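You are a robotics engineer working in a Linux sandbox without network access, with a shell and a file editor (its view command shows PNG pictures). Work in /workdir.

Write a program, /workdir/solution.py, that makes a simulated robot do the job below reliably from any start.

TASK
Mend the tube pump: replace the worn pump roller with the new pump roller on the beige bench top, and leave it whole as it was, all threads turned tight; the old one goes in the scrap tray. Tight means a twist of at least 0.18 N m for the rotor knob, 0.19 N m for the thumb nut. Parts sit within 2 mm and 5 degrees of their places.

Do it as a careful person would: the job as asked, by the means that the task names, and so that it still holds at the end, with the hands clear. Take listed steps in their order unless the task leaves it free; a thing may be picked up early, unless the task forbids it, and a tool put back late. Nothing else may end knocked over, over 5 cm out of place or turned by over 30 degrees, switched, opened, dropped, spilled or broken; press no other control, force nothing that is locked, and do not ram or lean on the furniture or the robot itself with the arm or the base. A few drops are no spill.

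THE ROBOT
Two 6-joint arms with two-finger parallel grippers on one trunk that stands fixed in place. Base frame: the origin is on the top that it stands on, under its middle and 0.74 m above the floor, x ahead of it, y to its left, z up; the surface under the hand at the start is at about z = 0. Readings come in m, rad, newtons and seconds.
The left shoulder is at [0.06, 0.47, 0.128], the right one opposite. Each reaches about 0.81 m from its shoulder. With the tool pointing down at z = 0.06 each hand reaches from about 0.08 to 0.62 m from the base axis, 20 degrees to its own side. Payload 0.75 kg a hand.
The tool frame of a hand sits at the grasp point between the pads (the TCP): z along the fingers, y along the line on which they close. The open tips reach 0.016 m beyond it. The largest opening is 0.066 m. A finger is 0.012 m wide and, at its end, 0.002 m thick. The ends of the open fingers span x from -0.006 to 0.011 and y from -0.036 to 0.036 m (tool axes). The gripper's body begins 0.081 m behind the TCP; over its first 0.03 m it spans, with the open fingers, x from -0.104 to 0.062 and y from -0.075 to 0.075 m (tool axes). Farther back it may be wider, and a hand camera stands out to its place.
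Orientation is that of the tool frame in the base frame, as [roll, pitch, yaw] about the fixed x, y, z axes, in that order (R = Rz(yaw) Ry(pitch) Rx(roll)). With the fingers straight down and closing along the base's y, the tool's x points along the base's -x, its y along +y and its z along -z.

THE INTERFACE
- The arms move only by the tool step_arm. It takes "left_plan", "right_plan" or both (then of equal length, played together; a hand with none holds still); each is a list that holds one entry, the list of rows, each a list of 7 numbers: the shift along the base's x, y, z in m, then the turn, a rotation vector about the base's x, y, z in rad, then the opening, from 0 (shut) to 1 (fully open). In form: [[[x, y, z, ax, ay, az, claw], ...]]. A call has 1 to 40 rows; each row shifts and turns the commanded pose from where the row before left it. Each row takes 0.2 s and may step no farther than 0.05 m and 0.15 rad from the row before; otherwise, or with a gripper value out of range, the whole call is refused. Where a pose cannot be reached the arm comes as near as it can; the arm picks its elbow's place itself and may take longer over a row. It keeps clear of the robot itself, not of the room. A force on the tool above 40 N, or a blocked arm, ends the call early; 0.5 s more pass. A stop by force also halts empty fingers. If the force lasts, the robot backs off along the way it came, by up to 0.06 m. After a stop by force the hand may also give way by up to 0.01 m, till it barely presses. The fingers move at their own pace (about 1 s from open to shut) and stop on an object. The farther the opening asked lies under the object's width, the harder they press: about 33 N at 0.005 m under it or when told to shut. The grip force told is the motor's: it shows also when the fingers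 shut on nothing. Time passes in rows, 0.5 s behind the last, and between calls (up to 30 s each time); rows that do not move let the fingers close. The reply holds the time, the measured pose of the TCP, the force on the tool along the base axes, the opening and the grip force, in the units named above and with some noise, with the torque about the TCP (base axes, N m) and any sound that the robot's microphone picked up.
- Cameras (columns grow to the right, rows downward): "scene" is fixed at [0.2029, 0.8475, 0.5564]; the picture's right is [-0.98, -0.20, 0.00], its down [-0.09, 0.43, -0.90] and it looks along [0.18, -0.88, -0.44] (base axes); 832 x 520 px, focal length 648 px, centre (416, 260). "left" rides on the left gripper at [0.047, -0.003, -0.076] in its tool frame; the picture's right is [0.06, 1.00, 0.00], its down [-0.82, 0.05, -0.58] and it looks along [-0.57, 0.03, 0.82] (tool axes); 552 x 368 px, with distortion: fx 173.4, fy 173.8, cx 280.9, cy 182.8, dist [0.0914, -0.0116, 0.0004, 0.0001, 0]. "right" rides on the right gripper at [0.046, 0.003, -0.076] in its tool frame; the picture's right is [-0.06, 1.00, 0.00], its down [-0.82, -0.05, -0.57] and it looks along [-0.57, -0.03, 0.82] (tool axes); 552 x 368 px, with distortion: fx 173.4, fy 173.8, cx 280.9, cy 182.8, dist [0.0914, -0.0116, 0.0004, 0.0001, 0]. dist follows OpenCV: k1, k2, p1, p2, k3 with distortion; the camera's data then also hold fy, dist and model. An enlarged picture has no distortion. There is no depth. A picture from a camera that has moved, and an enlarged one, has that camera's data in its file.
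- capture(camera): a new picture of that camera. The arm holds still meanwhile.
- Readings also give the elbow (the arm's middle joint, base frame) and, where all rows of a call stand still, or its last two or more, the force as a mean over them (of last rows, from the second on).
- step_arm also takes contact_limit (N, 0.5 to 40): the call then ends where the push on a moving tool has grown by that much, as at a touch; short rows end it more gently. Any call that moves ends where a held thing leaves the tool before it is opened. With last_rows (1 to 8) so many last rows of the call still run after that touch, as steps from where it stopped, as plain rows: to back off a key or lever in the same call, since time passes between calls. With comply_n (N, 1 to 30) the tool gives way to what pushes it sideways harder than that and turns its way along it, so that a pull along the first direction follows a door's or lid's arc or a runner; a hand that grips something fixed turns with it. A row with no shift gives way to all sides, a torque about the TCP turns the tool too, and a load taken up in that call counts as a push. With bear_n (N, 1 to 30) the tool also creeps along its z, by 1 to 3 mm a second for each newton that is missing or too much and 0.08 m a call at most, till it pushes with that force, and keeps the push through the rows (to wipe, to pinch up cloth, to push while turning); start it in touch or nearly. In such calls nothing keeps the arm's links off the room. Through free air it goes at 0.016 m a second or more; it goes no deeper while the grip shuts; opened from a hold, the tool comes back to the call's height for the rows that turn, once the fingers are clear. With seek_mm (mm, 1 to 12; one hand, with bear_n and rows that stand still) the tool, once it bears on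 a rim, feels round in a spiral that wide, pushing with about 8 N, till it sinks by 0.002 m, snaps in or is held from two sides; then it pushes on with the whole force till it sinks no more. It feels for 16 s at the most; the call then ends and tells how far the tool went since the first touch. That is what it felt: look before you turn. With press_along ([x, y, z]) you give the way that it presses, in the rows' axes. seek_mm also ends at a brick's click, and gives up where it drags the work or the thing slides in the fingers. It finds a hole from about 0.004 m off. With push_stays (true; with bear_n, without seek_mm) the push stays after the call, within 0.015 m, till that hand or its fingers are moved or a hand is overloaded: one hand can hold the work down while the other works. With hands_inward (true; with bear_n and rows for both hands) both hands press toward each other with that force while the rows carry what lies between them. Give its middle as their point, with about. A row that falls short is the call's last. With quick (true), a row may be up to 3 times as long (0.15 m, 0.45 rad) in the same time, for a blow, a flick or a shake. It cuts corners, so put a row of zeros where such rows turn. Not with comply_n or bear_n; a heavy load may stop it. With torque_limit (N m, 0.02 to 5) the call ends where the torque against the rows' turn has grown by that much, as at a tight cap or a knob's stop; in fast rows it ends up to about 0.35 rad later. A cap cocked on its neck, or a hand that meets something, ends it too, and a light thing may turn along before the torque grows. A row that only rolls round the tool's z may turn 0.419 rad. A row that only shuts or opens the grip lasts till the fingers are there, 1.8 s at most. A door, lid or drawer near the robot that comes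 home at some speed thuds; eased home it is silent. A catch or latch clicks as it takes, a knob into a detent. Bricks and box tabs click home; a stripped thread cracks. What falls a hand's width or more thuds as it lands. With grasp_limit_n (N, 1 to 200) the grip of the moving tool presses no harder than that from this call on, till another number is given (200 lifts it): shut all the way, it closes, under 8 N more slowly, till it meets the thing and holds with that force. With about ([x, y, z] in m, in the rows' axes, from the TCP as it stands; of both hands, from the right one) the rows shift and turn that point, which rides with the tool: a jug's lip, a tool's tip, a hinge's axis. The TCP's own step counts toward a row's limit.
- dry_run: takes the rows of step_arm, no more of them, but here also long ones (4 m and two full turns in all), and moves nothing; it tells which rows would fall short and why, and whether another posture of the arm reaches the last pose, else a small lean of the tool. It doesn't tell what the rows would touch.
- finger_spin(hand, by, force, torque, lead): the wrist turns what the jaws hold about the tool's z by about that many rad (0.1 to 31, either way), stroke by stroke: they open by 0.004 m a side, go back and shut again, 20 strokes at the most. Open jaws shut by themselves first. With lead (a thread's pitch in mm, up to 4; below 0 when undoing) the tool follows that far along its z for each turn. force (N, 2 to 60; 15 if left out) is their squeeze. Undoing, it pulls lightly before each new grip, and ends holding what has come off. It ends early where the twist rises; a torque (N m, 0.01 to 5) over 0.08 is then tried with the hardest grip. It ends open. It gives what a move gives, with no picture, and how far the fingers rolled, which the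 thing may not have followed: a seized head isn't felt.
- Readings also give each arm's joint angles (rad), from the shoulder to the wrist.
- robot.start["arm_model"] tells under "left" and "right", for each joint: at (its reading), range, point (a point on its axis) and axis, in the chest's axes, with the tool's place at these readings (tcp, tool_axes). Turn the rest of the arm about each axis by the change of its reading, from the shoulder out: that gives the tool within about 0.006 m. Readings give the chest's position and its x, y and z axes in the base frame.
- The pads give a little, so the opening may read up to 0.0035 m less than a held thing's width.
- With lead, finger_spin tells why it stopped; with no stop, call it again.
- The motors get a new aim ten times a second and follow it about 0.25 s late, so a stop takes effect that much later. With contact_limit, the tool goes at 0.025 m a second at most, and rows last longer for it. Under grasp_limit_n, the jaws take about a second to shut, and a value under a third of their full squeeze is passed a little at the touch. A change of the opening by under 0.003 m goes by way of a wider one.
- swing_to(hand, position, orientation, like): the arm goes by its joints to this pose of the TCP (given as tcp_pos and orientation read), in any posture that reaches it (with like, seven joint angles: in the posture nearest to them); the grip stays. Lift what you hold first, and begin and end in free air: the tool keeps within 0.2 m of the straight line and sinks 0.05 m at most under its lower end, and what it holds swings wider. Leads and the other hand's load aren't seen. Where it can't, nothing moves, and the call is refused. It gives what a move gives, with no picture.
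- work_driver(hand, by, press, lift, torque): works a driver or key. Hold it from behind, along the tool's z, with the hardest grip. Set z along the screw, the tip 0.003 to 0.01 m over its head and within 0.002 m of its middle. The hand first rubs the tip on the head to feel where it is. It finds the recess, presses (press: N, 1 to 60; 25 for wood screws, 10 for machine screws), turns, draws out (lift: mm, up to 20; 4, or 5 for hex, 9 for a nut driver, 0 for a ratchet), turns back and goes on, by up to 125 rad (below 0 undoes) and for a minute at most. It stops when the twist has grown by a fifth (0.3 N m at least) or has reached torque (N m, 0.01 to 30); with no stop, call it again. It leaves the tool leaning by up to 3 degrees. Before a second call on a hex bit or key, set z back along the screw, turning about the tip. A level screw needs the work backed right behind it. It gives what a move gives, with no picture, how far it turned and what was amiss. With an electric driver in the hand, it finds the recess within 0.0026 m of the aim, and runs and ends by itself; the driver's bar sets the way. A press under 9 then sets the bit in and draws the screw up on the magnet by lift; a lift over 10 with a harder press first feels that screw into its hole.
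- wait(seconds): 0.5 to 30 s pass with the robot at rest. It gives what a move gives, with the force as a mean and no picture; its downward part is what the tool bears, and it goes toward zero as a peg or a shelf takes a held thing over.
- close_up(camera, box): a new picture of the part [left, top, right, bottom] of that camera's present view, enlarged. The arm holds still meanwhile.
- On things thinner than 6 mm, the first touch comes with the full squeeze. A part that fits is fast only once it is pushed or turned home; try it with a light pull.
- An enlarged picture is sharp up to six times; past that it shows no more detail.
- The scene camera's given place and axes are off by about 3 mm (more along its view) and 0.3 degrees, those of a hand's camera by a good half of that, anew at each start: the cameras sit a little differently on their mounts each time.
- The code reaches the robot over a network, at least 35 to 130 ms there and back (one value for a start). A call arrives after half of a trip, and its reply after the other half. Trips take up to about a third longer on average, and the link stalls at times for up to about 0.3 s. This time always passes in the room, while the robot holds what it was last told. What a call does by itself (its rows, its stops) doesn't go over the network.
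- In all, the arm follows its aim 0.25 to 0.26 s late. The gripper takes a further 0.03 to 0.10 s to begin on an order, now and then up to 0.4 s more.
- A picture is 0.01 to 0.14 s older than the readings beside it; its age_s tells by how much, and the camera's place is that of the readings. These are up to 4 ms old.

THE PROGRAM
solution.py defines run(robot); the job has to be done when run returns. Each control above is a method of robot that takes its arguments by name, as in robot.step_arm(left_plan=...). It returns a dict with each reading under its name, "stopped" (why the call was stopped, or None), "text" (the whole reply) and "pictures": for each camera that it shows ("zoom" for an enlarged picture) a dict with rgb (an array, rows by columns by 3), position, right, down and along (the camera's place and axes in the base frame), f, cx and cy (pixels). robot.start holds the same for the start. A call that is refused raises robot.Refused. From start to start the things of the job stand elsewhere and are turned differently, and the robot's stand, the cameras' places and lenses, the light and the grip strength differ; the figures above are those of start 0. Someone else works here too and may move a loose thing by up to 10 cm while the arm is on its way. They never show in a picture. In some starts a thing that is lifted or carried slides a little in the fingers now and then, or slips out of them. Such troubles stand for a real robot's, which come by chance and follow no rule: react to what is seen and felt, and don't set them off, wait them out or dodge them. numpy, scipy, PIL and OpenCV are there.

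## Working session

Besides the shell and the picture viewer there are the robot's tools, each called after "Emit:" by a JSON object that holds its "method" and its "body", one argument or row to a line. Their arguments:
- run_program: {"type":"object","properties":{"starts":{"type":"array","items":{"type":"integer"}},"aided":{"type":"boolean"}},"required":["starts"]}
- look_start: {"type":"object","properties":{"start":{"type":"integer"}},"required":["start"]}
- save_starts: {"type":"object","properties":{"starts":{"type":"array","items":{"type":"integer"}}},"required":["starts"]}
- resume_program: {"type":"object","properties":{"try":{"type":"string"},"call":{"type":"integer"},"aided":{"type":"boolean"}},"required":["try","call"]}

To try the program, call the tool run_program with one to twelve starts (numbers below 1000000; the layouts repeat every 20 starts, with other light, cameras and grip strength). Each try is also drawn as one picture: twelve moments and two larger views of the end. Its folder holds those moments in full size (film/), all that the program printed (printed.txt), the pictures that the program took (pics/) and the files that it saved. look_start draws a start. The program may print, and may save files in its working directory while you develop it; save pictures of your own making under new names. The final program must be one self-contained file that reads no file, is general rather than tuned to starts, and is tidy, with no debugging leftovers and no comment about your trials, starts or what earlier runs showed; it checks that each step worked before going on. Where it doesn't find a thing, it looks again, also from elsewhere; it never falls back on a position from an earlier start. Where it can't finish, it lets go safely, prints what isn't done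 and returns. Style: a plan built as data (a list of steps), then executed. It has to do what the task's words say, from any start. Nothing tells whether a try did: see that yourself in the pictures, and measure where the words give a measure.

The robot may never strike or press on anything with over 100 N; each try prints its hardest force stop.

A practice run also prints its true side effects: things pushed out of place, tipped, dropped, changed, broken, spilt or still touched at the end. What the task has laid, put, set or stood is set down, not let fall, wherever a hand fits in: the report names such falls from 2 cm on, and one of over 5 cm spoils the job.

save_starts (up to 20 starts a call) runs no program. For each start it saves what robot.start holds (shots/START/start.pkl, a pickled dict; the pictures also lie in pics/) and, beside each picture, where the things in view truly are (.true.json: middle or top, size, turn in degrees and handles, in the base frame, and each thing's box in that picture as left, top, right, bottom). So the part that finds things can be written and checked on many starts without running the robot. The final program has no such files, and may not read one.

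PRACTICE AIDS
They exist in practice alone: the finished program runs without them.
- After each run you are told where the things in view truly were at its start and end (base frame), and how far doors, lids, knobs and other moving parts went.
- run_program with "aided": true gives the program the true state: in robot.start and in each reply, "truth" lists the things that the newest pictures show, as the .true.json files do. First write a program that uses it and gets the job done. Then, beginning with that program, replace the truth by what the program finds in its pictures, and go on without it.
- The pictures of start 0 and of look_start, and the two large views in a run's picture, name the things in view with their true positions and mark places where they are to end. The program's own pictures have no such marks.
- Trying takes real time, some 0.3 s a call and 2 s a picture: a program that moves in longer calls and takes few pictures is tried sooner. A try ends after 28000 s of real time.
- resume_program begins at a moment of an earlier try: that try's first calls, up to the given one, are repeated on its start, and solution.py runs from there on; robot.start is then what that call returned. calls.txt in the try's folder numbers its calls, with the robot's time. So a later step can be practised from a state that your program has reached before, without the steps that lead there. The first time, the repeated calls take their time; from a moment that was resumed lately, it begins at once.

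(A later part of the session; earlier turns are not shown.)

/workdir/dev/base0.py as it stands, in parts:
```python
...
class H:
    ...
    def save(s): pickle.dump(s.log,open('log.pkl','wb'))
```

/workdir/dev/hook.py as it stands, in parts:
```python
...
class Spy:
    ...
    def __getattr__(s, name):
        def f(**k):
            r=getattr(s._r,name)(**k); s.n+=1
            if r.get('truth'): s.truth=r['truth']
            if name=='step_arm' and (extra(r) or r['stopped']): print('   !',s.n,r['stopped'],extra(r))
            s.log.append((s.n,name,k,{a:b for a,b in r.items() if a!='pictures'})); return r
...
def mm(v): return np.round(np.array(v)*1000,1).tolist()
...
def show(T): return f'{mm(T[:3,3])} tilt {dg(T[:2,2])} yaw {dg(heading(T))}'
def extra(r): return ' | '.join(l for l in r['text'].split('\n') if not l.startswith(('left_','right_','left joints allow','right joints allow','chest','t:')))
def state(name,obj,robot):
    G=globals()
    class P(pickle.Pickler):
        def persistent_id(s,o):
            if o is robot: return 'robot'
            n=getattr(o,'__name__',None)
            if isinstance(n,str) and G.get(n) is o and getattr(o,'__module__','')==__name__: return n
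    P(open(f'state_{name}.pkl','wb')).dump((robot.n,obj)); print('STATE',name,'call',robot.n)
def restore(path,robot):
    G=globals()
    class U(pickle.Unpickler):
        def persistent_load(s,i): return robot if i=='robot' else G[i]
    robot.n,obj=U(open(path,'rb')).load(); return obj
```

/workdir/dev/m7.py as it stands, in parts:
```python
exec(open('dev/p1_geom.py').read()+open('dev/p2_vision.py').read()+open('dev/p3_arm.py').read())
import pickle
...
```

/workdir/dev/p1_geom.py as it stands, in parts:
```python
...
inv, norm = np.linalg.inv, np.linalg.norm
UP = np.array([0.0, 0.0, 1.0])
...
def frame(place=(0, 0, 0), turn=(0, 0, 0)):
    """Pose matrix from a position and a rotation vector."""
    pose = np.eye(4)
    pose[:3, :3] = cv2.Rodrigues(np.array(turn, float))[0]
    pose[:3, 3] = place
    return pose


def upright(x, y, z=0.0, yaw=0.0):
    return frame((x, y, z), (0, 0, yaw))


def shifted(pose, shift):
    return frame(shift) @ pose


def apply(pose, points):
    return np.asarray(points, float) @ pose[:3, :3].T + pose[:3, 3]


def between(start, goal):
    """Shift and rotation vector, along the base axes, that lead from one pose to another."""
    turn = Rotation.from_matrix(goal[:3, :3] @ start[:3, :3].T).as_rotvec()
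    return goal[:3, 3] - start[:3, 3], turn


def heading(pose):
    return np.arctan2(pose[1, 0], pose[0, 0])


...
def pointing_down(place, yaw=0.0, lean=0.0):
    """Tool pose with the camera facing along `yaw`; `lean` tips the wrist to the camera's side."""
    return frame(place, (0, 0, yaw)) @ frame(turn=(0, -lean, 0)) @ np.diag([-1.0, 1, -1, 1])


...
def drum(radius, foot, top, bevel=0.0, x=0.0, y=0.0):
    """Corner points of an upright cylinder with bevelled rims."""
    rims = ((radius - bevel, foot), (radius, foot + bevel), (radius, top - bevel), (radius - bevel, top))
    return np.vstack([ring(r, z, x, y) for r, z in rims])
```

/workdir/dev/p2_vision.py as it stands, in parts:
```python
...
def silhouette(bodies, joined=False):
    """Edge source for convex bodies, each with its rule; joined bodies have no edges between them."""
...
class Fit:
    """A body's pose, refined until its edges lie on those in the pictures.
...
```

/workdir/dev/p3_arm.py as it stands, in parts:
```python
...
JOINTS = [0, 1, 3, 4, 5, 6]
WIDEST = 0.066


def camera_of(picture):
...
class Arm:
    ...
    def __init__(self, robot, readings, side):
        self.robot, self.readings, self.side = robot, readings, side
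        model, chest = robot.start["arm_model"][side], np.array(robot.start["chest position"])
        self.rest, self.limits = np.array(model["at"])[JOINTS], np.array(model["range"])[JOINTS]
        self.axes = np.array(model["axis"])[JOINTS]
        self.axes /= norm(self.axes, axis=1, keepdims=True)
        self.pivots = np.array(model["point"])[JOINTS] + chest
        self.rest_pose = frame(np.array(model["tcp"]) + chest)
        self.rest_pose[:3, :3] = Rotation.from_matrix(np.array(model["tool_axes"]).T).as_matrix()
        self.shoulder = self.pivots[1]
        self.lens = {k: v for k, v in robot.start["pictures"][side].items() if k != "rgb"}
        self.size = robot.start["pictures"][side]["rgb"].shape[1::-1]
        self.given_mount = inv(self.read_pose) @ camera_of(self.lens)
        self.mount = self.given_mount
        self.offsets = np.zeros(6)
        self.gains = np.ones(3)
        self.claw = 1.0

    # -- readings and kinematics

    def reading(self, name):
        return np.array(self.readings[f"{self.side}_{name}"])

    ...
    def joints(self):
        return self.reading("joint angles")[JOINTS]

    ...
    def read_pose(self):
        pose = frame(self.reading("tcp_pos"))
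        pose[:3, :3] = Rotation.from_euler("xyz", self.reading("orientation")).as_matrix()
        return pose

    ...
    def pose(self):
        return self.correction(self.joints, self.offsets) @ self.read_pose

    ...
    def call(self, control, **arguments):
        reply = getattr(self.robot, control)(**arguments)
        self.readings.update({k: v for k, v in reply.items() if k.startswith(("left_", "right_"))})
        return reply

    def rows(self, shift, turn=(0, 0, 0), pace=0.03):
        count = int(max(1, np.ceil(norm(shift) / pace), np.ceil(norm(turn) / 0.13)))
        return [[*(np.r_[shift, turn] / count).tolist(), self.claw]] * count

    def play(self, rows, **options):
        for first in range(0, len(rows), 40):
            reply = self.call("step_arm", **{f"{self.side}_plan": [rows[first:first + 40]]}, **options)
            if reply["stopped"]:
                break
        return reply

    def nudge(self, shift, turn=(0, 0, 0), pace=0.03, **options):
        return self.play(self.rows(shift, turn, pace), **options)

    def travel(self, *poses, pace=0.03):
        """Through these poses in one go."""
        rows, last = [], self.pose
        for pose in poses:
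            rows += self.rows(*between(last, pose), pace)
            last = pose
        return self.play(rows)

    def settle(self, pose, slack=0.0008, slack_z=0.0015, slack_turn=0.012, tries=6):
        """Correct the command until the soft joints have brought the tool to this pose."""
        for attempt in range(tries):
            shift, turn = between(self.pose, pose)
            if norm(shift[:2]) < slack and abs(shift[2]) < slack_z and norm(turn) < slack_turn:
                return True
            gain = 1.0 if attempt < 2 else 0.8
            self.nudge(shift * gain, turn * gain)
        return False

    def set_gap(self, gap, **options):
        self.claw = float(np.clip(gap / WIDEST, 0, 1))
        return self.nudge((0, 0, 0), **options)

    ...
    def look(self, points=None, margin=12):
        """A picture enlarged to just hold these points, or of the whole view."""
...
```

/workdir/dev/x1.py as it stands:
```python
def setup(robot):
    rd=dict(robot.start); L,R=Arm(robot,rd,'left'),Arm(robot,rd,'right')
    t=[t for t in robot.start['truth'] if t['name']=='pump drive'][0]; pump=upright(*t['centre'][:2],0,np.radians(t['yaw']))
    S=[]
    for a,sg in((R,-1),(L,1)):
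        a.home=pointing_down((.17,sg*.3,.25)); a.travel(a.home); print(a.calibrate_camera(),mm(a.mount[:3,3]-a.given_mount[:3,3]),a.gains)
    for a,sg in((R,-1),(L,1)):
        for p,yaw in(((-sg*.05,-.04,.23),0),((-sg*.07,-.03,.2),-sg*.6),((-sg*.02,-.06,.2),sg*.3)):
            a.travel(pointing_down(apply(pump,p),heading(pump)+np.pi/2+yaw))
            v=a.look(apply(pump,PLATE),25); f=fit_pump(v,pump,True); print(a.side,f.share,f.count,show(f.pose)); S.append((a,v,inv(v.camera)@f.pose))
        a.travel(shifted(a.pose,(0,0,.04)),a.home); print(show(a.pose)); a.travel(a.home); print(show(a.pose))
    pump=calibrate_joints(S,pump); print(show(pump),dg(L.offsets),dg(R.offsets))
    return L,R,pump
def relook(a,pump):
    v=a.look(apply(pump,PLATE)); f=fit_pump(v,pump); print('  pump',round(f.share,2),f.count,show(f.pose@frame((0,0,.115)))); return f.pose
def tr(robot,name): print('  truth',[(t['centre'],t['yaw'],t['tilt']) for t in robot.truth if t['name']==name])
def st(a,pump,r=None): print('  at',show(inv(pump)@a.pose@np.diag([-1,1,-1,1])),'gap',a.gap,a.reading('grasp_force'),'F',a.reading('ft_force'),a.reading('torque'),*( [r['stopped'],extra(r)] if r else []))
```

```bash
cd /workdir; python3 - <<'EOF'
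s=open('dev/p3_arm.py').read()
s=s.replace("""        self.claw = 1.0

""","""        self.claw = 1.0
        self.command = self.read_pose

""")
a=s.index("    def play(self"); b=s.index("    def nudge(")
s=s[:a]+'''    def play(self, rows, **options):
        """Run rows and keep track of the commanded pose. False if they were cut short."""
        for first in range(0, len(rows), 40):
            reply = self.call("step_arm", **{f"{self.side}_plan": [rows[first:first + 40]]}, **options)
            self.report = reply["text"]
            if reply["stopped"] or "out of reach" in self.report:
                self.command = self.read_pose
                return False
            for row in rows[first:first + 40]:
                self.command[:3, :3] = frame(turn=row[3:6])[:3, :3] @ self.command[:3, :3]
                self.command[:3, 3] += row[:3]
        return True

    def roll_rows(self, angle, pace=0.41):
        """Rows that turn the last joint alone; a positive angle drives a thread in."""
        count = int(max(1, np.ceil(abs(angle) / pace)))
        return [[0, 0, 0, *(self.command[:3, 2] * angle / count).tolist(), self.claw]] * count

'''+s[b:]
a=s.index("    def settle(self"); b=s.index("    def set_gap(")
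s=s[:a]+'''    def settle(self, pose, point=(0, 0, 0), slack=0.0006, slack_z=0.0015, slack_turn=0.02, tries=7):
        """Correct the command until `point` of the tool is where it is at this pose.

        The last millimetre sideways is made by tipping the wrist, whose steps are finer than the arm's.
        """
        for attempt in range(tries + 1):
            now = self.pose
            miss, turn = apply(pose, point) - apply(now, point), between(now, pose)[1]
            level = norm(turn[:2]) < slack_turn
            if norm(miss[:2]) < slack and abs(miss[2]) < slack_z and level and abs(turn[2]) < slack_turn / 2:
                return True
            if attempt == tries:
                return False
            if level and norm(miss[:2]) < 0.002:
                lever = apply(now, point) - apply(now, (0, 0, -WRIST))
                tip = np.cross(lever, miss * (1, 1, 0)) / (lever @ lever) * (norm(miss[:2]) > slack / 2)
                rise = UP * miss[2] * (abs(miss[2]) > slack_z / 2)
                self.nudge(rise + np.cross(tip, now[:3, 2] * WRIST), tip + UP * turn[2])
            else:
                self.nudge(between(now, pose)[0], turn)

'''+s[b:]
s=s.replace("WIDEST = 0.066\n","WIDEST = 0.066\nWRIST = 0.2\n")
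open('dev/p3_arm.py','w').write(s)
s=open('dev/hook.py').read()
s=s.replace("r=getattr(s._r,name)(**k); s.n+=1","t0=time.time(); r=getattr(s._r,name)(**k); s.n+=1; r['wall']=time.time()-t0; s.t=r.get('t',getattr(s,'__dict__').get('t',0))")
open('dev/hook.py','w').write(s)
s=open('dev/x1.py').read()
s=s.replace("a.travel(shifted(a.pose,(0,0,.04)),a.home); print(show(a.pose)); a.travel(a.home); print(show(a.pose))","a.travel(a.home)")
s=s.replace("((-sg*.05,-.04,.23),0),((-sg*.07,-.03,.2),-sg*.6),((-sg*.02,-.06,.2),sg*.3)","((-sg*.07,-.04,.22),0),((-sg*.06,-.03,.2),sg*.4)")
s=s.replace("*( [r['stopped'],extra(r)] if r else [])","*( [r['stopped'],extra(r)] if isinstance(r,dict) else [])")
open('dev/x1.py','w').write(s)
EOF
cat > dev/x2.py <<'EOF'
def run(robot):
    robot=Spy(robot); t0=time.time()
    try: go(robot,t0)
    finally: pickle.dump(robot.log,open('log.pkl','wb'))
def go(robot,t0):
    L,R,pump=setup(robot); a=L
    a.travel(pointing_down((.2,.25,.2))); print(a.joints)
    for d in(-2.5+a.joints[5],):pass
    a.play(a.roll_rows(a.joints[5]-2.5)); print(a.joints); a.play(a.roll_rows(3.14)); print(a.joints);  a.play(a.roll_rows(-3.14)); print(a.joints); a.play(a.roll_rows(a.joints[5]-1)); print(a.joints)
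    def G(yaw,z): return pump@pointing_down((-.05,0,z),yaw)
    def centre(z):
        n=robot.n; yaw=heading(inv(pump)@a.pose)+np.pi; ok=a.settle(G(yaw,z),slack=.0007,slack_z=.002); print('  centre',ok,robot.n-n)
    a.claw=.6; a.travel(G(np.pi/2,.19)); a.settle(G(np.pi/2,.18),slack=.002,slack_z=.004); pump=relook(a,pump)
    a.travel(G(np.pi/2,.151),pace=.01); a.play(a.roll_rows(a.joints[5]+2.85)); 
    tot=0
    for i in range(10):
        centre(.150+tot/2/np.pi*.001); st(a,pump)
        q0=a.joints[5]; a.claw=0; d=5.7 if i<7 else max(1,7.1*2*np.pi-tot)
        a.play(a.rows((0,0,0))+a.roll_rows(-min(d,5.7)),grasp_limit_n=20 if i==0 else 10); tot+=abs(a.joints[5]-q0); print(i,'turns',round(tot/2/np.pi,2),round(time.time()-t0),robot.t); st(a,pump)
        if tot>7*2*np.pi: break
        a.claw=.55; a.play(a.rows((0,0,0))+a.roll_rows(a.joints[5]+2.85)); 
        if i%3==1: pump=relook(a,pump); tr(robot,'thumb nut')
    state('b',(L,R,pump),robot)
    for i in range(4): a.nudge((0,0,.004)); st(a,pump)
    a.look(apply(a.pose,[(-.02,-.02,0),(.02,.02,.06)])); tr(robot,'thumb nut')
    a.play(a.roll_rows(a.joints[5]-1)); a.travel(pointing_down((.2,.25,.18)))
    v=a.look(apply(a.pose,[(-.02,-.02,0),(.02,.02,.06)])); pickle.dump((v.rgb.astype(np.uint8),v.focal,v.centre,v.camera,v.tool,v.hidden),open('v.pkl','wb'))
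    state('c',(L,R,pump),robot)
EOF
cat dev/p1_geom.py dev/p2_vision.py dev/p3_arm.py dev/hook.py dev/x1.py dev/x2.py > solution.py
```

```text
(no output)
```

Emit:
{"method": "run_program", "body": {
  "starts": [13,11],
  "aided": true
}}

```text
start 13: the program ran to its end; ended at 116 s after 66 calls; force stops 0; side effects: pump nut is still touched; picture: runs/009_start13/film.png
truly, at the start (base frame, m): pump roller middle [0.282, 0.227, 0.011], turned 60.0 degrees; pump roller middle [0.329, 0.066, 0.087], turned -90.0 degrees; rotor disc middle [0.32, 0.05, 0.105], turned -90.0 degrees; pump guard middle [0.32, 0.05, 0.124], turned -90.0 degrees; rotor knob middle [0.32, 0.05, 0.122], turned -90.0 degrees; thumb nut middle [0.32, 0.1, 0.134], turned -90.0 degrees; thumb nut middle [0.32, 0.0, 0.134], turned -90.0 degrees; worn pump roller middle [0.302, 0.05, 0.087], turned -90.0 degrees; pump scrap top [0.25, -0.159, 0.004], turned -90.0 degrees; pump drive middle [0.32, 0.05, 0.06], turned -90.0 degrees; scrap tray middle [0.25, -0.159, 0.014], turned -90.0 degrees; leaflet middle [0.551, 0.106, 0.133], turned -88.0 degrees
truly, at the end (base frame, m): pump roller middle [0.282, 0.227, 0.011], turned 60.0 degrees; pump roller middle [0.329, 0.066, 0.087], turned -90.0 degrees; rotor disc middle [0.32, 0.05, 0.105], turned -90.0 degrees; pump guard middle [0.32, 0.05, 0.124], turned -90.0 degrees; rotor knob middle [0.32, 0.05, 0.122], turned -90.0 degrees; thumb nut middle [0.208, 0.249, 0.175], turned -99.0 degrees; thumb nut middle [0.32, 0.0, 0.134], turned -90.0 degrees; worn pump roller middle [0.301, 0.05, 0.087], turned -90.0 degrees; pump scrap top [0.25, -0.159, 0.004], turned -90.0 degrees; pump drive middle [0.32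, 0.05, 0.06], turned -90.0 degrees; pinion middle [0.28, -0.41, 0.011], turned -88.0 degrees; scrap tray middle [0.25, -0.159, 0.014], turned -90.0 degrees; clamp finger middle [0.4, -0.45, 0.018], turned -96.0 degrees; leaflet middle [0.551, 0.106, 0.133], turned -88.0 degrees
gap 0.0365 0.0 F [-1.2  1.3  0. ] [0.02 0.05 0.02]
1 turns 1.81 69 50.5
  at [-52.3, -0.9, 150.4] tilt [0.2, -0.7] yaw -165.0 gap 0.0228 8.8 F [-4.7  7.1 -0.1] [-0.04 -0.12  0.02]
  pump 0.46 125 [316.7, 48.1, 115.1] tilt [0.0, 0.1] yaw -88.2
  truth [([0.32, 0.1, 0.136], -151.0, 0), ([0.32, 0.0, 0.134], -90.0, 0)]
  centre True 4
  at [-49.5, -0.0, 151.8] tilt [0.1, -0.1] yaw -129.8 gap 0.0365 0.1 F [ 1.3 -0.7 -0.3] [0.05 0.06 0.02]
2 turns 2.72 89 62.1
  at [-50.4, 0.4, 151.9] tilt [-0.2, -1.0] yaw -163.5 gap 0.0233 8.9 F [-2.   2.1  0.1] [-0.07 -0.01  0.  ]
  centre True 2
  at [-49.5, 0.4, 152.9] tilt [0.1, -0.4] yaw -131.3 gap 0.0363 0.1 F [ 0.7 -1.4  0.9] [-0.02  0.01  0.03]
3 turns 3.63 106 71.9
  at [-50.6, 0.2, 153.0] tilt [-0.0, -1.3] yaw -165.0 gap 0.0234 9.0 F [ 1.7 -1.2  0.2] [-0.06 -0.1  -0.03]
  centre True 2
  at [-50.3, -0.2, 153.5] tilt [0.1, 0.0] yaw -131.5 gap 0.0362 0.1 F [-0.2  0.2  0.2] [ 0.08  0.01 -0.01]
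4 turns 4.53 121 81.6
  at [-51.5, 0.4, 153.0] tilt [-0.3, -0.7] yaw -165.0 gap 0.0232 8.5 F [-0.5  1.7 -0.8] [-0.05 -0.14 -0.03]
  pump 0.44 121 [316.9, 48.2, 115.0] tilt [-0.0, 0.2] yaw -88.2
  truth [([0.32, 0.1, 0.139], 111.0, 0), ([0.32, 0.0, 0.134], -90.0, 0)]
  centre True 0
  at [-50.0, -0.0, 154.7] tilt [-0.0, 0.3] yaw -130.4 gap 0.0362 0.1 F [-0.6  0.9  0.9] [0.04 0.04 0.01]
5 turns 5.44 137 90.1
  at [-50.7, 0.3, 154.8] tilt [-0.3, -0.8] yaw -165.2 gap 0.0235 8.5 F [-0.3  2.3  0.9] [-0.07 -0.16  0.01]
  centre True 4
  at [-49.8, 0.5, 155.4] tilt [0.3, -0.5] yaw -130.3 gap 0.0367 0.1 F [-0.8 -0.1 -0.4] [-0.04 -0.07  0.01]
6 turns 6.35 152 101.5
  at [-51.2, 0.2, 155.5] tilt [0.0, -0.7] yaw -163.7 gap 0.0236 8.9 F [-1.   1.6  0.5] [-0.07 -0.02  0.02]
  centre True 1
  at [-50.3, -0.2, 155.1] tilt [0.3, -0.2] yaw -131.1 gap 0.0365 0.0 F [-0.5  0.8  0.2] [ 0.02  0.02 -0.01]
7 turns 7.1 163 110.0
  at [-52.2, 2.0, 154.7] tilt [-0.4, -1.1] yaw 139.8 gap 0.0231 8.0 F [-1.5  3.   0.2] [0.05 0.01 0.  ]
STATE b call 58
  at [-50.8, 0.1, 158.2] tilt [-0.4, -1.1] yaw 139.8 gap 0.0231 8.2 F [-1.   2.7 -1.6] [-0.01 -0.06 -0.01]
  at [-50.6, 0.0, 160.4] tilt [-0.3, -1.0] yaw 139.8 gap 0.0231 8.9 F [-1.6  2.1 -0.8] [-0.04 -0.05  0.  ]
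  at [-50.9, -0.2, 162.8] tilt [-0.0, -0.9] yaw 139.8 gap 0.0231 8.5 F [-0.3  1.7 -1.8] [-0.03 -0.06 -0.01]
  at [-50.9, -0.3, 165.4] tilt [-0.0, -0.9] yaw 139.9 gap 0.0231 8.9 F [-0.8  1.1 -1. ] [-0.04 -0.08 -0.02]
  truth [([0.319, 0.1, 0.152], -47.0, 4), ([0.32, 0.0, 0.134], -90.0, 0)]
STATE c call 66

start 11: the program ran to its end; ended at 119 s after 69 calls; force stops 0; side effects: pump nut is still touched; picture: runs/009_start11/film.png
truly, at the start (base frame, m): pump roller middle [0.286, 0.18, 0.011], turned -93.0 degrees; rotor disc middle [0.27, 0.05, 0.105], turned -90.0 degrees; pump guard middle [0.27, 0.05, 0.124], turned -90.0 degrees; rotor knob middle [0.27, 0.05, 0.122], turned -90.0 degrees; thumb nut middle [0.27, 0.1, 0.134], turned -90.0 degrees; thumb nut middle [0.27, 0.0, 0.134], turned -90.0 degrees; worn pump roller middle [0.252, 0.05, 0.087], turned -90.0 degrees; pump scrap top [0.251, -0.214, 0.004], turned -117.0 degrees; leaflet middle [0.49, 0.164, 0.133], turned -90.0 degrees; pump drive middle [0.27, 0.05, 0.06], turned -90.0 degrees; scrap tray middle [0.251, -0.214, 0.014], turned -117.0 degrees; pinion middle [0.23, -0.41, 0.011], turned -88.0 degrees
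truly, at the end (base frame, m): pump roller middle [0.286, 0.18, 0.011], turned -93.0 degrees; pump roller middle [0.279, 0.034, 0.087], turned -90.0 degrees; rotor disc middle [0.27, 0.05, 0.105], turned -90.0 degrees; pump guard middle [0.27, 0.05, 0.124], turned -90.0 degrees; rotor knob middle [0.27, 0.05, 0.122], turned -90.0 degrees; thumb nut middle [0.194, 0.251, 0.176], turned -116.0 degrees; thumb nut middle [0.27, 0.0, 0.134], turned -90.0 degrees; worn pump roller middle [0.252, 0.05, 0.087], turned -90.0 degrees; pump scrap top [0.251, -0.214, 0.004], turned -117.0 degrees; pump drive middle [0.27, 0.05, 0.06], turned -90.0 degrees; scrap tray middle [0.251, -0.214, 0.014], turned -117.0 degrees; pinion middle [0.23, -0.41, 0.011], turned -88.0 degrees; leaflet middle [0.49, 0.164, 0.133], turned -90.0 degrees; clamp finger middle [0.35, -0.45, 0.018], turned -96.0 degrees
gap 0.0358 0.0 F [-1.   1.9 -1. ] [ 0.01  0.03 -0.01]
1 turns 1.81 68 50.5
  at [-49.7, -1.0, 150.5] tilt [-0.6, -1.0] yaw -164.0 gap 0.0232 8.1 F [-2.4  2.1  0.8] [-0.02 -0.16  0.01]
  pump 0.44 121 [275.1, 43.8, 114.3] tilt [-0.2, -0.1] yaw -90.4
  truth [([0.27, 0.1, 0.136], -155.0, 0), ([0.27, 0.0, 0.134], -90.0, 0)]
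  centre False 7
  at [-49.5, -1.0, 151.4] tilt [0.0, 0.4] yaw -129.3 gap 0.0358 0.1 F [-0.3  0.4 -1.1] [-0.04 -0.07  0.  ]
2 turns 2.72 91 64.4
  at [-51.1, 0.3, 151.9] tilt [-0.2, -0.4] yaw -163.0 gap 0.0231 9.5 F [-0.6  1.9  0.2] [-0.06 -0.09  0.  ]
  centre True 2
  at [-49.7, -0.6, 152.2] tilt [0.2, 0.4] yaw -130.2 gap 0.0364 0.1 F [-0.1 -0.1  0.6] [0.06 0.07 0.03]
3 turns 3.63 106 74.4
  at [-53.9, -0.8, 152.2] tilt [0.6, -0.4] yaw -163.7 gap 0.0223 8.7 F [-5.7  9.9  1. ] [-0.06 -0.02  0.01]
  centre True 4
  at [-50.2, -0.3, 152.9] tilt [0.3, 0.3] yaw -129.9 gap 0.0365 0.0 F [-0.9  1.6  0. ] [ 0.   -0.03  0.01]
4 turns 4.53 121 85.9
  at [-52.2, -0.0, 153.8] tilt [0.1, -0.3] yaw -163.8 gap 0.0229 8.1 F [-3.4  7.9 -0.1] [-0.01 -0.12 -0.02]
  pump 0.45 124 [275.2, 43.5, 114.3] tilt [-0.3, -0.0] yaw -90.4
  truth [([0.27, 0.1, 0.138], 89.0, 0), ([0.27, 0.0, 0.134], -90.0, 0)]
  centre True 2
  at [-49.8, -0.1, 155.4] tilt [0.3, 0.3] yaw -129.6 gap 0.0358 0.2 F [-1.   1.6 -1.1] [-0.07 -0.05  0.03]
5 turns 5.44 138 95.8
  at [-50.8, 0.3, 155.4] tilt [-0.2, -0.6] yaw -163.5 gap 0.023 8.5 F [0.4 0.5 0.1] [-0.08 -0.15  0.01]
  centre True 0
  at [-50.4, -0.2, 155.1] tilt [0.4, 0.6] yaw -130.0 gap 0.036 0.0 F [-0.4  0.9 -0.3] [-0.02 -0.01  0.01]
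6 turns 6.34 151 104.0
  at [-51.6, 0.3, 155.5] tilt [-0.0, -0.4] yaw -164.1 gap 0.0231 8.7 F [ 0.1  1.5 -0.3] [-0.07 -0.05  0.02]
  centre True 1
  at [-50.1, -0.5, 155.4] tilt [0.4, 0.4] yaw -130.0 gap 0.0364 0.0 F [-0.5  1.2 -0.2] [ 0.05  0.09 -0.02]
7 turns 7.1 163 112.7
  at [-51.7, 5.1, 155.4] tilt [-0.8, -0.9] yaw 142.2 gap 0.0231 8.9 F [0.7 2.  3.1] [0.04 0.03 0.  ]
STATE b call 61
  at [-50.8, 0.8, 157.1] tilt [-0.4, -0.6] yaw 142.0 gap 0.0231 8.9 F [-0.5  0.1 -0.6] [-0.03  0.01 -0.01]
  at [-50.1, -0.0, 159.4] tilt [-0.4, -0.5] yaw 142.0 gap 0.0231 8.9 F [-0.8  1.3 -1. ] [-0.06 -0.01  0.02]
  at [-49.8, 0.3, 162.6] tilt [-0.4, -0.5] yaw 142.0 gap 0.0231 8.6 F [-0.5  0.9 -1.5] [-0.06 -0.02  0.02]
  at [-50.2, 0.1, 165.4] tilt [-0.3, -0.4] yaw 142.0 gap 0.0231 9.1 F [-0.5  0.1 -1.4] [-0.08 -0.01  0.  ]
  truth [([0.27, 0.098, 0.151], -65.0, 4), ([0.27, 0.0, 0.134], -90.0, 0)]
STATE c call 69
```

```bash
cd /workdir
for s in 13 11; do sed -n 8,20p runs/009_start$s/printed.txt | cut -c1-200; done; python3 -c "
from PIL import Image
import glob
W=Image.new('RGB',(552*3,372*2))
for j,s in enumerate((13,11)):
    fs=sorted(glob.glob(f'runs/009_start{s}/pics/*zoom.png'))
    for k,f in enumerate(fs[-3:]): W.paste(Image.open(f),(k*552,j*372))
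W.save('tmp/a.png')"
```

```text
[ 0.995 -0.337  1.997  0.016  1.468  1.014]
[ 1.009 -0.321  2.     0.005  1.47   2.508]
[ 0.986 -0.323  2.005  0.035  1.461 -0.648]
[ 1.007 -0.319  2.005  0.007  1.464  2.503]
[ 1.004 -0.319  2.005  0.017  1.456  1.016]
  pump 0.69 251 [317.3, 49.3, 114.7] tilt [0.1, 0.0] yaw -88.3
  centre True 2
  at [-49.4, -0.0, 148.2] tilt [0.0, 0.3] yaw -130.8 gap 0.0401 0.0 F [ 2.  -2.6  0.7] [ 0.1   0.04 -0.01]
0 turns 0.91 51 40.5
  at [-50.7, -0.5, 149.0] tilt [-0.7, -0.7] yaw -164.3 gap 0.0225 17.2 F [ 4.  -2.9 -5.5] [-0.09 -0.27 -0.01]
  centre True 2
  at [-50.7, -0.2, 151.6] tilt [-0.2, -0.3] yaw -131.0 gap 0.0365 0.0 F [-1.2  1.3  0. ] [0.02 0.05 0.02]
1 turns 1.81 69 50.5
[ 1.005 -0.344  2.005 -0.028  1.506  0.962]
[ 1.018 -0.328  2.007 -0.049  1.515  2.501]
[ 0.986 -0.325  2.007 -0.014  1.515 -0.663]
[ 1.012 -0.326  2.007 -0.044  1.515  2.498]
[ 1.004 -0.33   2.007 -0.035  1.503  1.002]
  pump 0.7 258 [276.0, 45.9, 114.4] tilt [-0.0, -0.1] yaw -90.3
  centre True 2
  at [-49.9, -0.0, 151.1] tilt [-0.2, -0.2] yaw -129.9 gap 0.0401 0.1 F [ 1.2 -2.4 -0.2] [ 0.07  0.04 -0.01]
0 turns 0.91 51 40.7
  at [-49.3, -0.7, 151.0] tilt [-1.2, -1.0] yaw -163.8 gap 0.0231 19.7 F [ 2.3 -4.7 -3.5] [-0.09 -0.31 -0.03]
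  centre True 2
  at [-50.4, -0.4, 150.3] tilt [0.2, -0.2] yaw -129.7 gap 0.0358 0.0 F [-1.   1.9 -1. ] [ 0.01  0.03 -0.01]
1 turns 1.81 68 50.5
```

View /workdir/tmp/a.png

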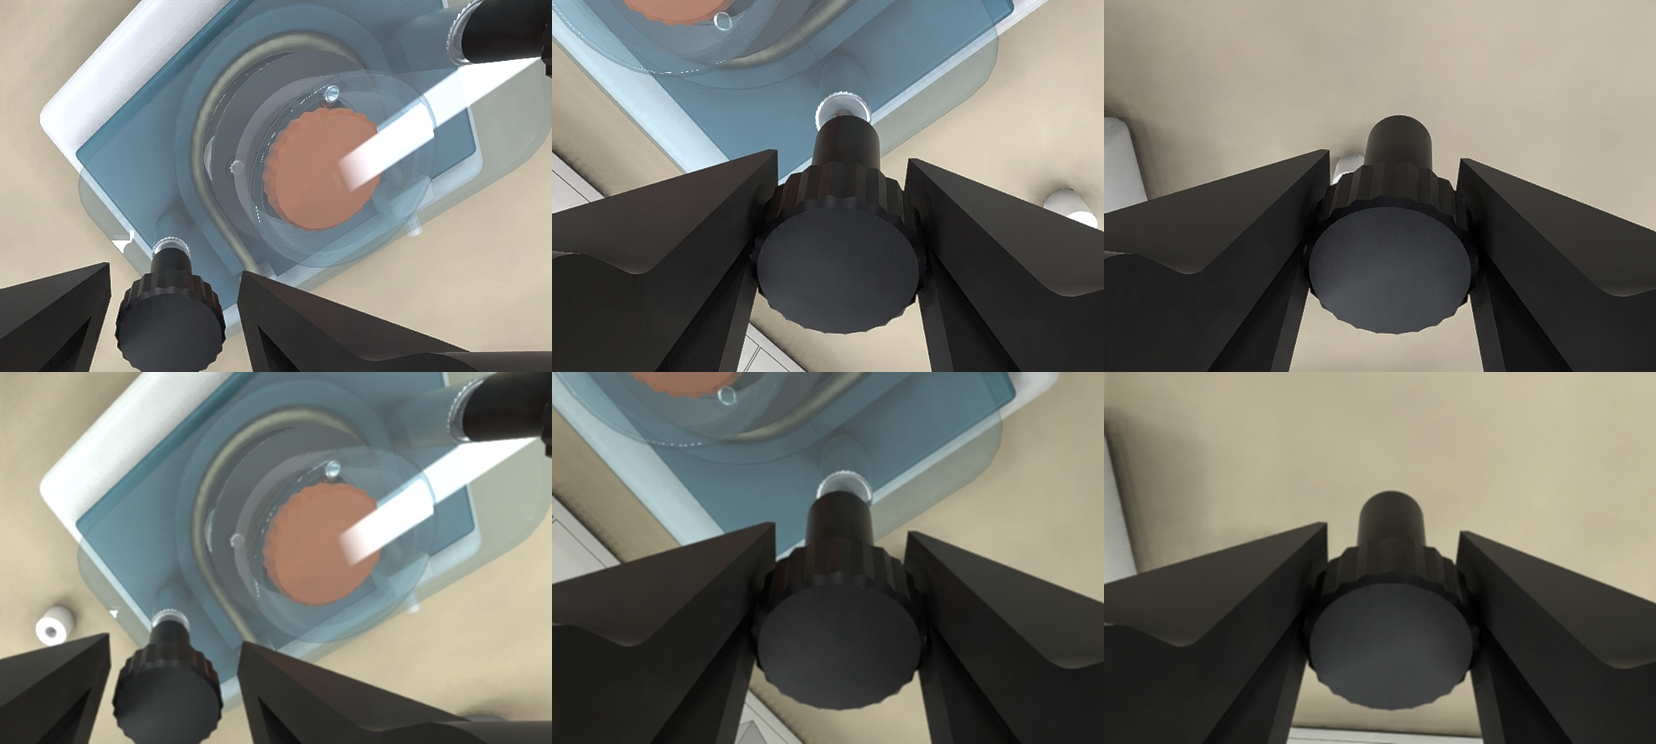

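```bash
cd /workdir; cat > dev/x2.py <<'EOF'
def run(robot):
    robot=Spy(robot); t0=time.time()
    try: go(robot,t0)
    finally: pickle.dump(robot.log,open('log.pkl','wb'))
NUT=silhouette([(drum(.0065,0,.033,.0005),dark),(drum(.0128,.032,.044,.001),dark)],True)
def go(robot,t0):
    L,R,pump=restore('/workdir/runs/009_start13/state_c.pkl',robot); a=L
    p=a.read_pose; print(a.nudge((0,0,-.01),pace=.003,contact_limit=.5),mm(a.read_pose[:3,3]-p[:3,3]))
    a.play(a.roll_rows(a.joints[5]-2.5)); print(a.joints); a.play(a.roll_rows(3.14)); print(a.joints);  a.play(a.roll_rows(a.joints[5]-1)); print(a.joints)
    flip=np.diag([-1.,1,-1,1]); held=frame((0,0,.038))@flip
    def inhand(held):
        v=a.look(apply(a.pose,[(-.02,-.02,0),(.02,.02,.06)])); f=Fit([v],NUT,v.tool@held,[.003,.003,.002,.03,.1,0],(25,12,6,3,2)); h=inv(v.tool)@f.pose; print('  held',round(f.share,2),f.count,show(flip@h)); tr(robot,'thumb nut'); return h
    held=inhand(held)
    def tool(x,y,z,yaw=0): return upright(x,y,z,yaw)@inv(held)
    a.travel(tool(.19,.25,.012)); a.settle(tool(.19,.25,.008),held[:3,3],.002,.003)
    for i in range(12):
        a.nudge((0,0,-.002)); print('  foot',show(a.pose@held),a.reading('ft_force'))
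        if a.reading('ft_force')[2]>4: break
    P=a.pose@held; a.nudge((0,0,.002)); a.set_gap(.04); a.nudge((0,0,.03))
    v=a.look(apply(P,drum(.025,0,.044))); f=Fit([v],NUT,upright(*P[:3,3]),[.004]*3+[.01,.01,0],(25,12,6,3,2)); print('  bench',round(f.share,2),f.count,show(f.pose)); tr(robot,'thumb nut')
    G=f.pose@pointing_down((0,0,.038)); a.travel(G,pace=.015); n=robot.n; print(a.settle(G),robot.n-n); a.set_gap(0,grasp_limit_n=12); held=inv(a.pose)@f.pose; print(a.gap,show(flip@held))
    a.nudge((0,0,.14)); held=inhand(held)
    def seat(z,yaw=np.pi/2): return pump@upright(-.05,0,z,yaw)@inv(held)
    a.travel(shifted(seat(.14),(0,0,0))); pump=relook(a,pump); held=inhand(held)
    a.play(a.roll_rows(a.joints[5]-2.85)); yaw=heading(inv(pump)@a.pose@held); a.travel(seat(.124,yaw),pace=.01);  n=robot.n; print(a.settle(seat(.123,yaw),held[:3,3]),robot.n-n); 
    state('d',(L,R,pump,held),robot)
    def foot(): print('  foot',show(inv(pump)@a.pose@held),a.reading('ft_force'),a.reading('torque'),a.gap)
    for i in range(12):
        a.nudge((0,0,-.002)); foot()
        if a.reading('ft_force')[2]>4: break
    a.look(apply(a.pose,[(-.02,-.02,0),(.02,.02,.06)])); tr(robot,'thumb nut')
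    for i in range(4): a.play(a.roll_rows(5.7/4)); foot()
    a.look(apply(a.pose,[(-.02,-.02,0),(.02,.02,.06)])); tr(robot,'thumb nut')
    for i in range(4): a.nudge((0,0,.003)); foot()
    state('e',(L,R,pump,held),robot)
EOF
cat dev/p1_geom.py dev/p2_vision.py dev/p3_arm.py dev/hook.py dev/x1.py dev/x2.py > solution.py
```

```text
(no output)
```

Emit:
{"method": "resume_program", "body": {
  "try": "009_start13",
  "call": 66,
  "aided": true
}}

```text
start 13: the program ran to its end; ended at 154 s after 40 calls; force stops 0; side effects: pump nut is still touched; picture: runs/010_start13/film.png
truly, at the start (base frame, m): pump roller middle [0.282, 0.227, 0.011], turned 60.0 degrees; pump roller middle [0.329, 0.066, 0.087], turned -90.0 degrees; rotor disc middle [0.32, 0.05, 0.105], turned -90.0 degrees; pump guard middle [0.32, 0.05, 0.124], turned -90.0 degrees; rotor knob middle [0.32, 0.05, 0.122], turned -90.0 degrees; thumb nut middle [0.32, 0.1, 0.134], turned -90.0 degrees; thumb nut middle [0.32, 0.0, 0.134], turned -90.0 degrees; worn pump roller middle [0.302, 0.05, 0.087], turned -90.0 degrees; pump scrap top [0.25, -0.159, 0.004], turned -90.0 degrees; pump drive middle [0.32, 0.05, 0.06], turned -90.0 degrees; scrap tray middle [0.25, -0.159, 0.014], turned -90.0 degrees; leaflet middle [0.551, 0.106, 0.133], turned -88.0 degrees
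truly, at the end (base frame, m): pump roller middle [0.282, 0.227, 0.011], turned 60.0 degrees; pump roller middle [0.329, 0.067, 0.087], turned -90.0 degrees; rotor disc middle [0.32, 0.051, 0.105], turned -90.0 degrees; pump guard middle [0.32, 0.051, 0.124], turned -90.0 degrees; rotor knob middle [0.32, 0.051, 0.122], turned -90.0 degrees; thumb nut middle [0.32, 0.101, 0.139], turned 59.0 degrees; thumb nut middle [0.32, 0.001, 0.134], turned -90.0 degrees; worn pump roller middle [0.301, 0.05, 0.087], turned -90.0 degrees; pump scrap top [0.25, -0.159, 0.004], turned -90.0 degrees; pump drive middle [0.32, 0.051, 0.06], turned -90.0 degrees; leaflet middle [0.551, 0.106, 0.133], turned -88.0 degrees; pinion middle [0.28, -0.41, 0.011], turned -88.0 degrees; scrap tray middle [0.25, -0.159, 0.014], turned -90.0 degrees; clamp finger middle [0.4, -0.45, 0.018], turned -96.0 degrees
ft hand): the force on the tool changed by as much as was asked; the commanded pose now lies on the row's line, as far along as the tool got
False [-2.6, 1.8, -7.3]
[ 0.998 -0.319  2.053  0.002  1.389  2.501]
[ 0.979 -0.318  2.049  0.028  1.395 -0.651]
[ 0.983 -0.318  2.049  0.019  1.386  0.998]
  held 0.9 85 [-1.7, 0.4, -35.3] tilt [3.5, -0.6] yaw 0.0
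  truth [([0.207, 0.252, 0.169], -85.0, 3), ([0.32, 0.0, 0.134], -90.0, 0)]
  foot [189.4, 248.5, 6.3] tilt [-0.4, 0.8] yaw -0.1 [-0.8 -0.1  1.2]
  foot [189.2, 248.9, 4.8] tilt [-0.5, 0.9] yaw -0.1 [ 0.1 -0.6  1.3]
  foot [188.9, 249.8, 2.5] tilt [-0.5, 0.8] yaw -0.1 [ 0.  -0.3  1.6]
  foot [189.3, 249.2, 1.1] tilt [-0.5, 0.8] yaw -0.1 [-0.1  1.2  6.7]
  bench 0.9 105 [188.7, 249.4, 1.9] tilt [-0.2, 0.2] yaw 0.0
  truth [([0.194, 0.25, 0.022], -85.0, 0), ([0.32, 0.0, 0.134], -90.0, 0)]
True 2
0.0246 [0.0, -0.5, -38.2] tilt [-0.3, 0.1] yaw -0.2
  held 0.88 82 [0.3, -0.0, -39.1] tilt [0.1, 0.2] yaw -0.2
  truth [([0.193, 0.251, 0.155], -85.0, 1), ([0.32, 0.0, 0.134], -90.0, 0)]
  pump 0.72 263 [317.6, 49.2, 114.9] tilt [0.1, 0.1] yaw -88.1
  held 0.9 84 [0.3, -0.0, -39.1] tilt [0.1, 0.2] yaw -0.2
  truth [([0.319, 0.097, 0.163], -83.0, 0), ([0.32, 0.0, 0.134], -90.0, 0)]
True 1
STATE d call 93
  foot [-50.5, -0.2, 120.2] tilt [0.1, 0.3] yaw -166.0 [ 0.7 -1.7 -0.1] [ 0.06  0.03 -0.01] 0.0246
  foot [-50.2, 0.0, 120.0] tilt [0.0, 0.3] yaw -166.0 [ 0.2 -1.   0.7] [0.06 0.02 0.  ] 0.0246
  foot [-49.8, -0.3, 118.9] tilt [-0.0, 0.3] yaw -166.0 [-1.5  1.3  9.3] [0.1  0.01 0.01] 0.0246
  truth [([0.32, 0.1, 0.14], 21.0, 0), ([0.32, 0.0, 0.134], -90.0, 0)]
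  foot [-50.0, -1.3, 118.7] tilt [-1.0, 0.8] yaw 112.9 [-1.5  2.4  8.1] [0.16 0.06 0.01] 0.0246
  foot [-50.1, -1.2, 118.0] tilt [-1.2, 1.9] yaw 30.7 [-2.9  3.9  3.4] [ 0.04 -0.16  0.  ] 0.0246
  foot [-50.5, -1.2, 117.7] tilt [-0.3, 1.8] yaw -50.4 [-0.6 -0.4  1.9] [ 0.05  0.07 -0.01] 0.0245
  foot [-50.1, -0.4, 117.2] tilt [0.1, 0.7] yaw -132.0 [-1.   1.5  9.3] [0.08 0.08 0.02] 0.0246
  truth [([0.32, 0.1, 0.139], 58.0, 0), ([0.32, 0.0, 0.134], -90.0, 0)]
  foot [-50.1, -0.5, 117.2] tilt [0.1, 0.7] yaw -132.2 [ 1.  -2.   3.9] [0.01 0.04 0.04] 0.0245
  foot [-50.1, -0.5, 117.3] tilt [0.1, 0.7] yaw -132.3 [ 0.1 -2.1 -5.1] [-0.18  0.    0.01] 0.0245
  foot [-50.2, -0.5, 117.4] tilt [0.3, 0.8] yaw -132.3 [  2.2  -3.7 -10.4] [-0.16 -0.05 -0.02] 0.0245
  foot [-51.1, -1.0, 117.7] tilt [0.6, 0.9] yaw -132.4 [  2.1  -2.7 -12.5] [-0.11 -0.04 -0.03] 0.0246
STATE e call 106
```

```bash
cd /workdir; head -40 runs/010_start13/printed.txt | cut -c1-260
```

```text
   ! 67 stopped in row 4 (left hand): the force on the tool changed by as much as was asked; the commanded pose now lies on the row's line, as far along as the tool got stopped in row 4 (left hand): the force on the tool changed by as much as was asked; the co
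False [-2.6, 1.8, -7.3]
[ 0.998 -0.319  2.053  0.002  1.389  2.501]
[ 0.979 -0.318  2.049  0.028  1.395 -0.651]
[ 0.983 -0.318  2.049  0.019  1.386  0.998]
  held 0.9 85 [-1.7, 0.4, -35.3] tilt [3.5, -0.6] yaw 0.0
  truth [([0.207, 0.252, 0.169], -85.0, 3), ([0.32, 0.0, 0.134], -90.0, 0)]
  foot [189.4, 248.5, 6.3] tilt [-0.4, 0.8] yaw -0.1 [-0.8 -0.1  1.2]
  foot [189.2, 248.9, 4.8] tilt [-0.5, 0.9] yaw -0.1 [ 0.1 -0.6  1.3]
  foot [188.9, 249.8, 2.5] tilt [-0.5, 0.8] yaw -0.1 [ 0.  -0.3  1.6]
  foot [189.3, 249.2, 1.1] tilt [-0.5, 0.8] yaw -0.1 [-0.1  1.2  6.7]
  bench 0.9 105 [188.7, 249.4, 1.9] tilt [-0.2, 0.2] yaw 0.0
  truth [([0.194, 0.25, 0.022], -85.0, 0), ([0.32, 0.0, 0.134], -90.0, 0)]
True 2
0.0246 [0.0, -0.5, -38.2] tilt [-0.3, 0.1] yaw -0.2
  held 0.88 82 [0.3, -0.0, -39.1] tilt [0.1, 0.2] yaw -0.2
  truth [([0.193, 0.251, 0.155], -85.0, 1), ([0.32, 0.0, 0.134], -90.0, 0)]
  pump 0.72 263 [317.6, 49.2, 114.9] tilt [0.1, 0.1] yaw -88.1
  held 0.9 84 [0.3, -0.0, -39.1] tilt [0.1, 0.2] yaw -0.2
  truth [([0.319, 0.097, 0.163], -83.0, 0), ([0.32, 0.0, 0.134], -90.0, 0)]
True 1
STATE d call 93
  foot [-50.5, -0.2, 120.2] tilt [0.1, 0.3] yaw -166.0 [ 0.7 -1.7 -0.1] [ 0.06  0.03 -0.01] 0.0246
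  foot [-50.2, 0.0, 120.0] tilt [0.0, 0.3] yaw -166.0 [ 0.2 -1.   0.7] [0.06 0.02 0.  ] 0.0246
  foot [-49.8, -0.3, 118.9] tilt [-0.0, 0.3] yaw -166.0 [-1.5  1.3  9.3] [0.1  0.01 0.01] 0.0246
  truth [([0.32, 0.1, 0.14], 21.0, 0), ([0.32, 0.0, 0.134], -90.0, 0)]
  foot [-50.0, -1.3, 118.7] tilt [-1.0, 0.8] yaw 112.9 [-1.5  2.4  8.1] [0.16 0.06 0.01] 0.0246
  foot [-50.1, -1.2, 118.0] tilt [-1.2, 1.9] yaw 30.7 [-2.9  3.9  3.4] [ 0.04 -0.16  0.  ] 0.0246
  foot [-50.5, -1.2, 117.7] tilt [-0.3, 1.8] yaw -50.4 [-0.6 -0.4  1.9] [ 0.05  0.07 -0.01] 0.0245
  foot [-50.1, -0.4, 117.2] tilt [0.1, 0.7] yaw -132.0 [-1.   1.5  9.3] [0.08 0.08 0.02] 0.0246
  truth [([0.32, 0.1, 0.139], 58.0, 0), ([0.32, 0.0, 0.134], -90.0, 0)]
  foot [-50.1, -0.5, 117.2] tilt [0.1, 0.7] yaw -132.2 [ 1.  -2.   3.9] [0.01 0.04 0.04] 0.0245
  foot [-50.1, -0.5, 117.3] tilt [0.1, 0.7] yaw -132.3 [ 0.1 -2.1 -5.1] [-0.18  0.    0.01] 0.0245
  foot [-50.2, -0.5, 117.4] tilt [0.3, 0.8] yaw -132.3 [  2.2  -3.7 -10.4] [-0.16 -0.05 -0.02] 0.0245
  foot [-51.1, -1.0, 117.7] tilt [0.6, 0.9] yaw -132.4 [  2.1  -2.7 -12.5] [-0.11 -0.04 -0.03] 0.0246
STATE e call 106
```

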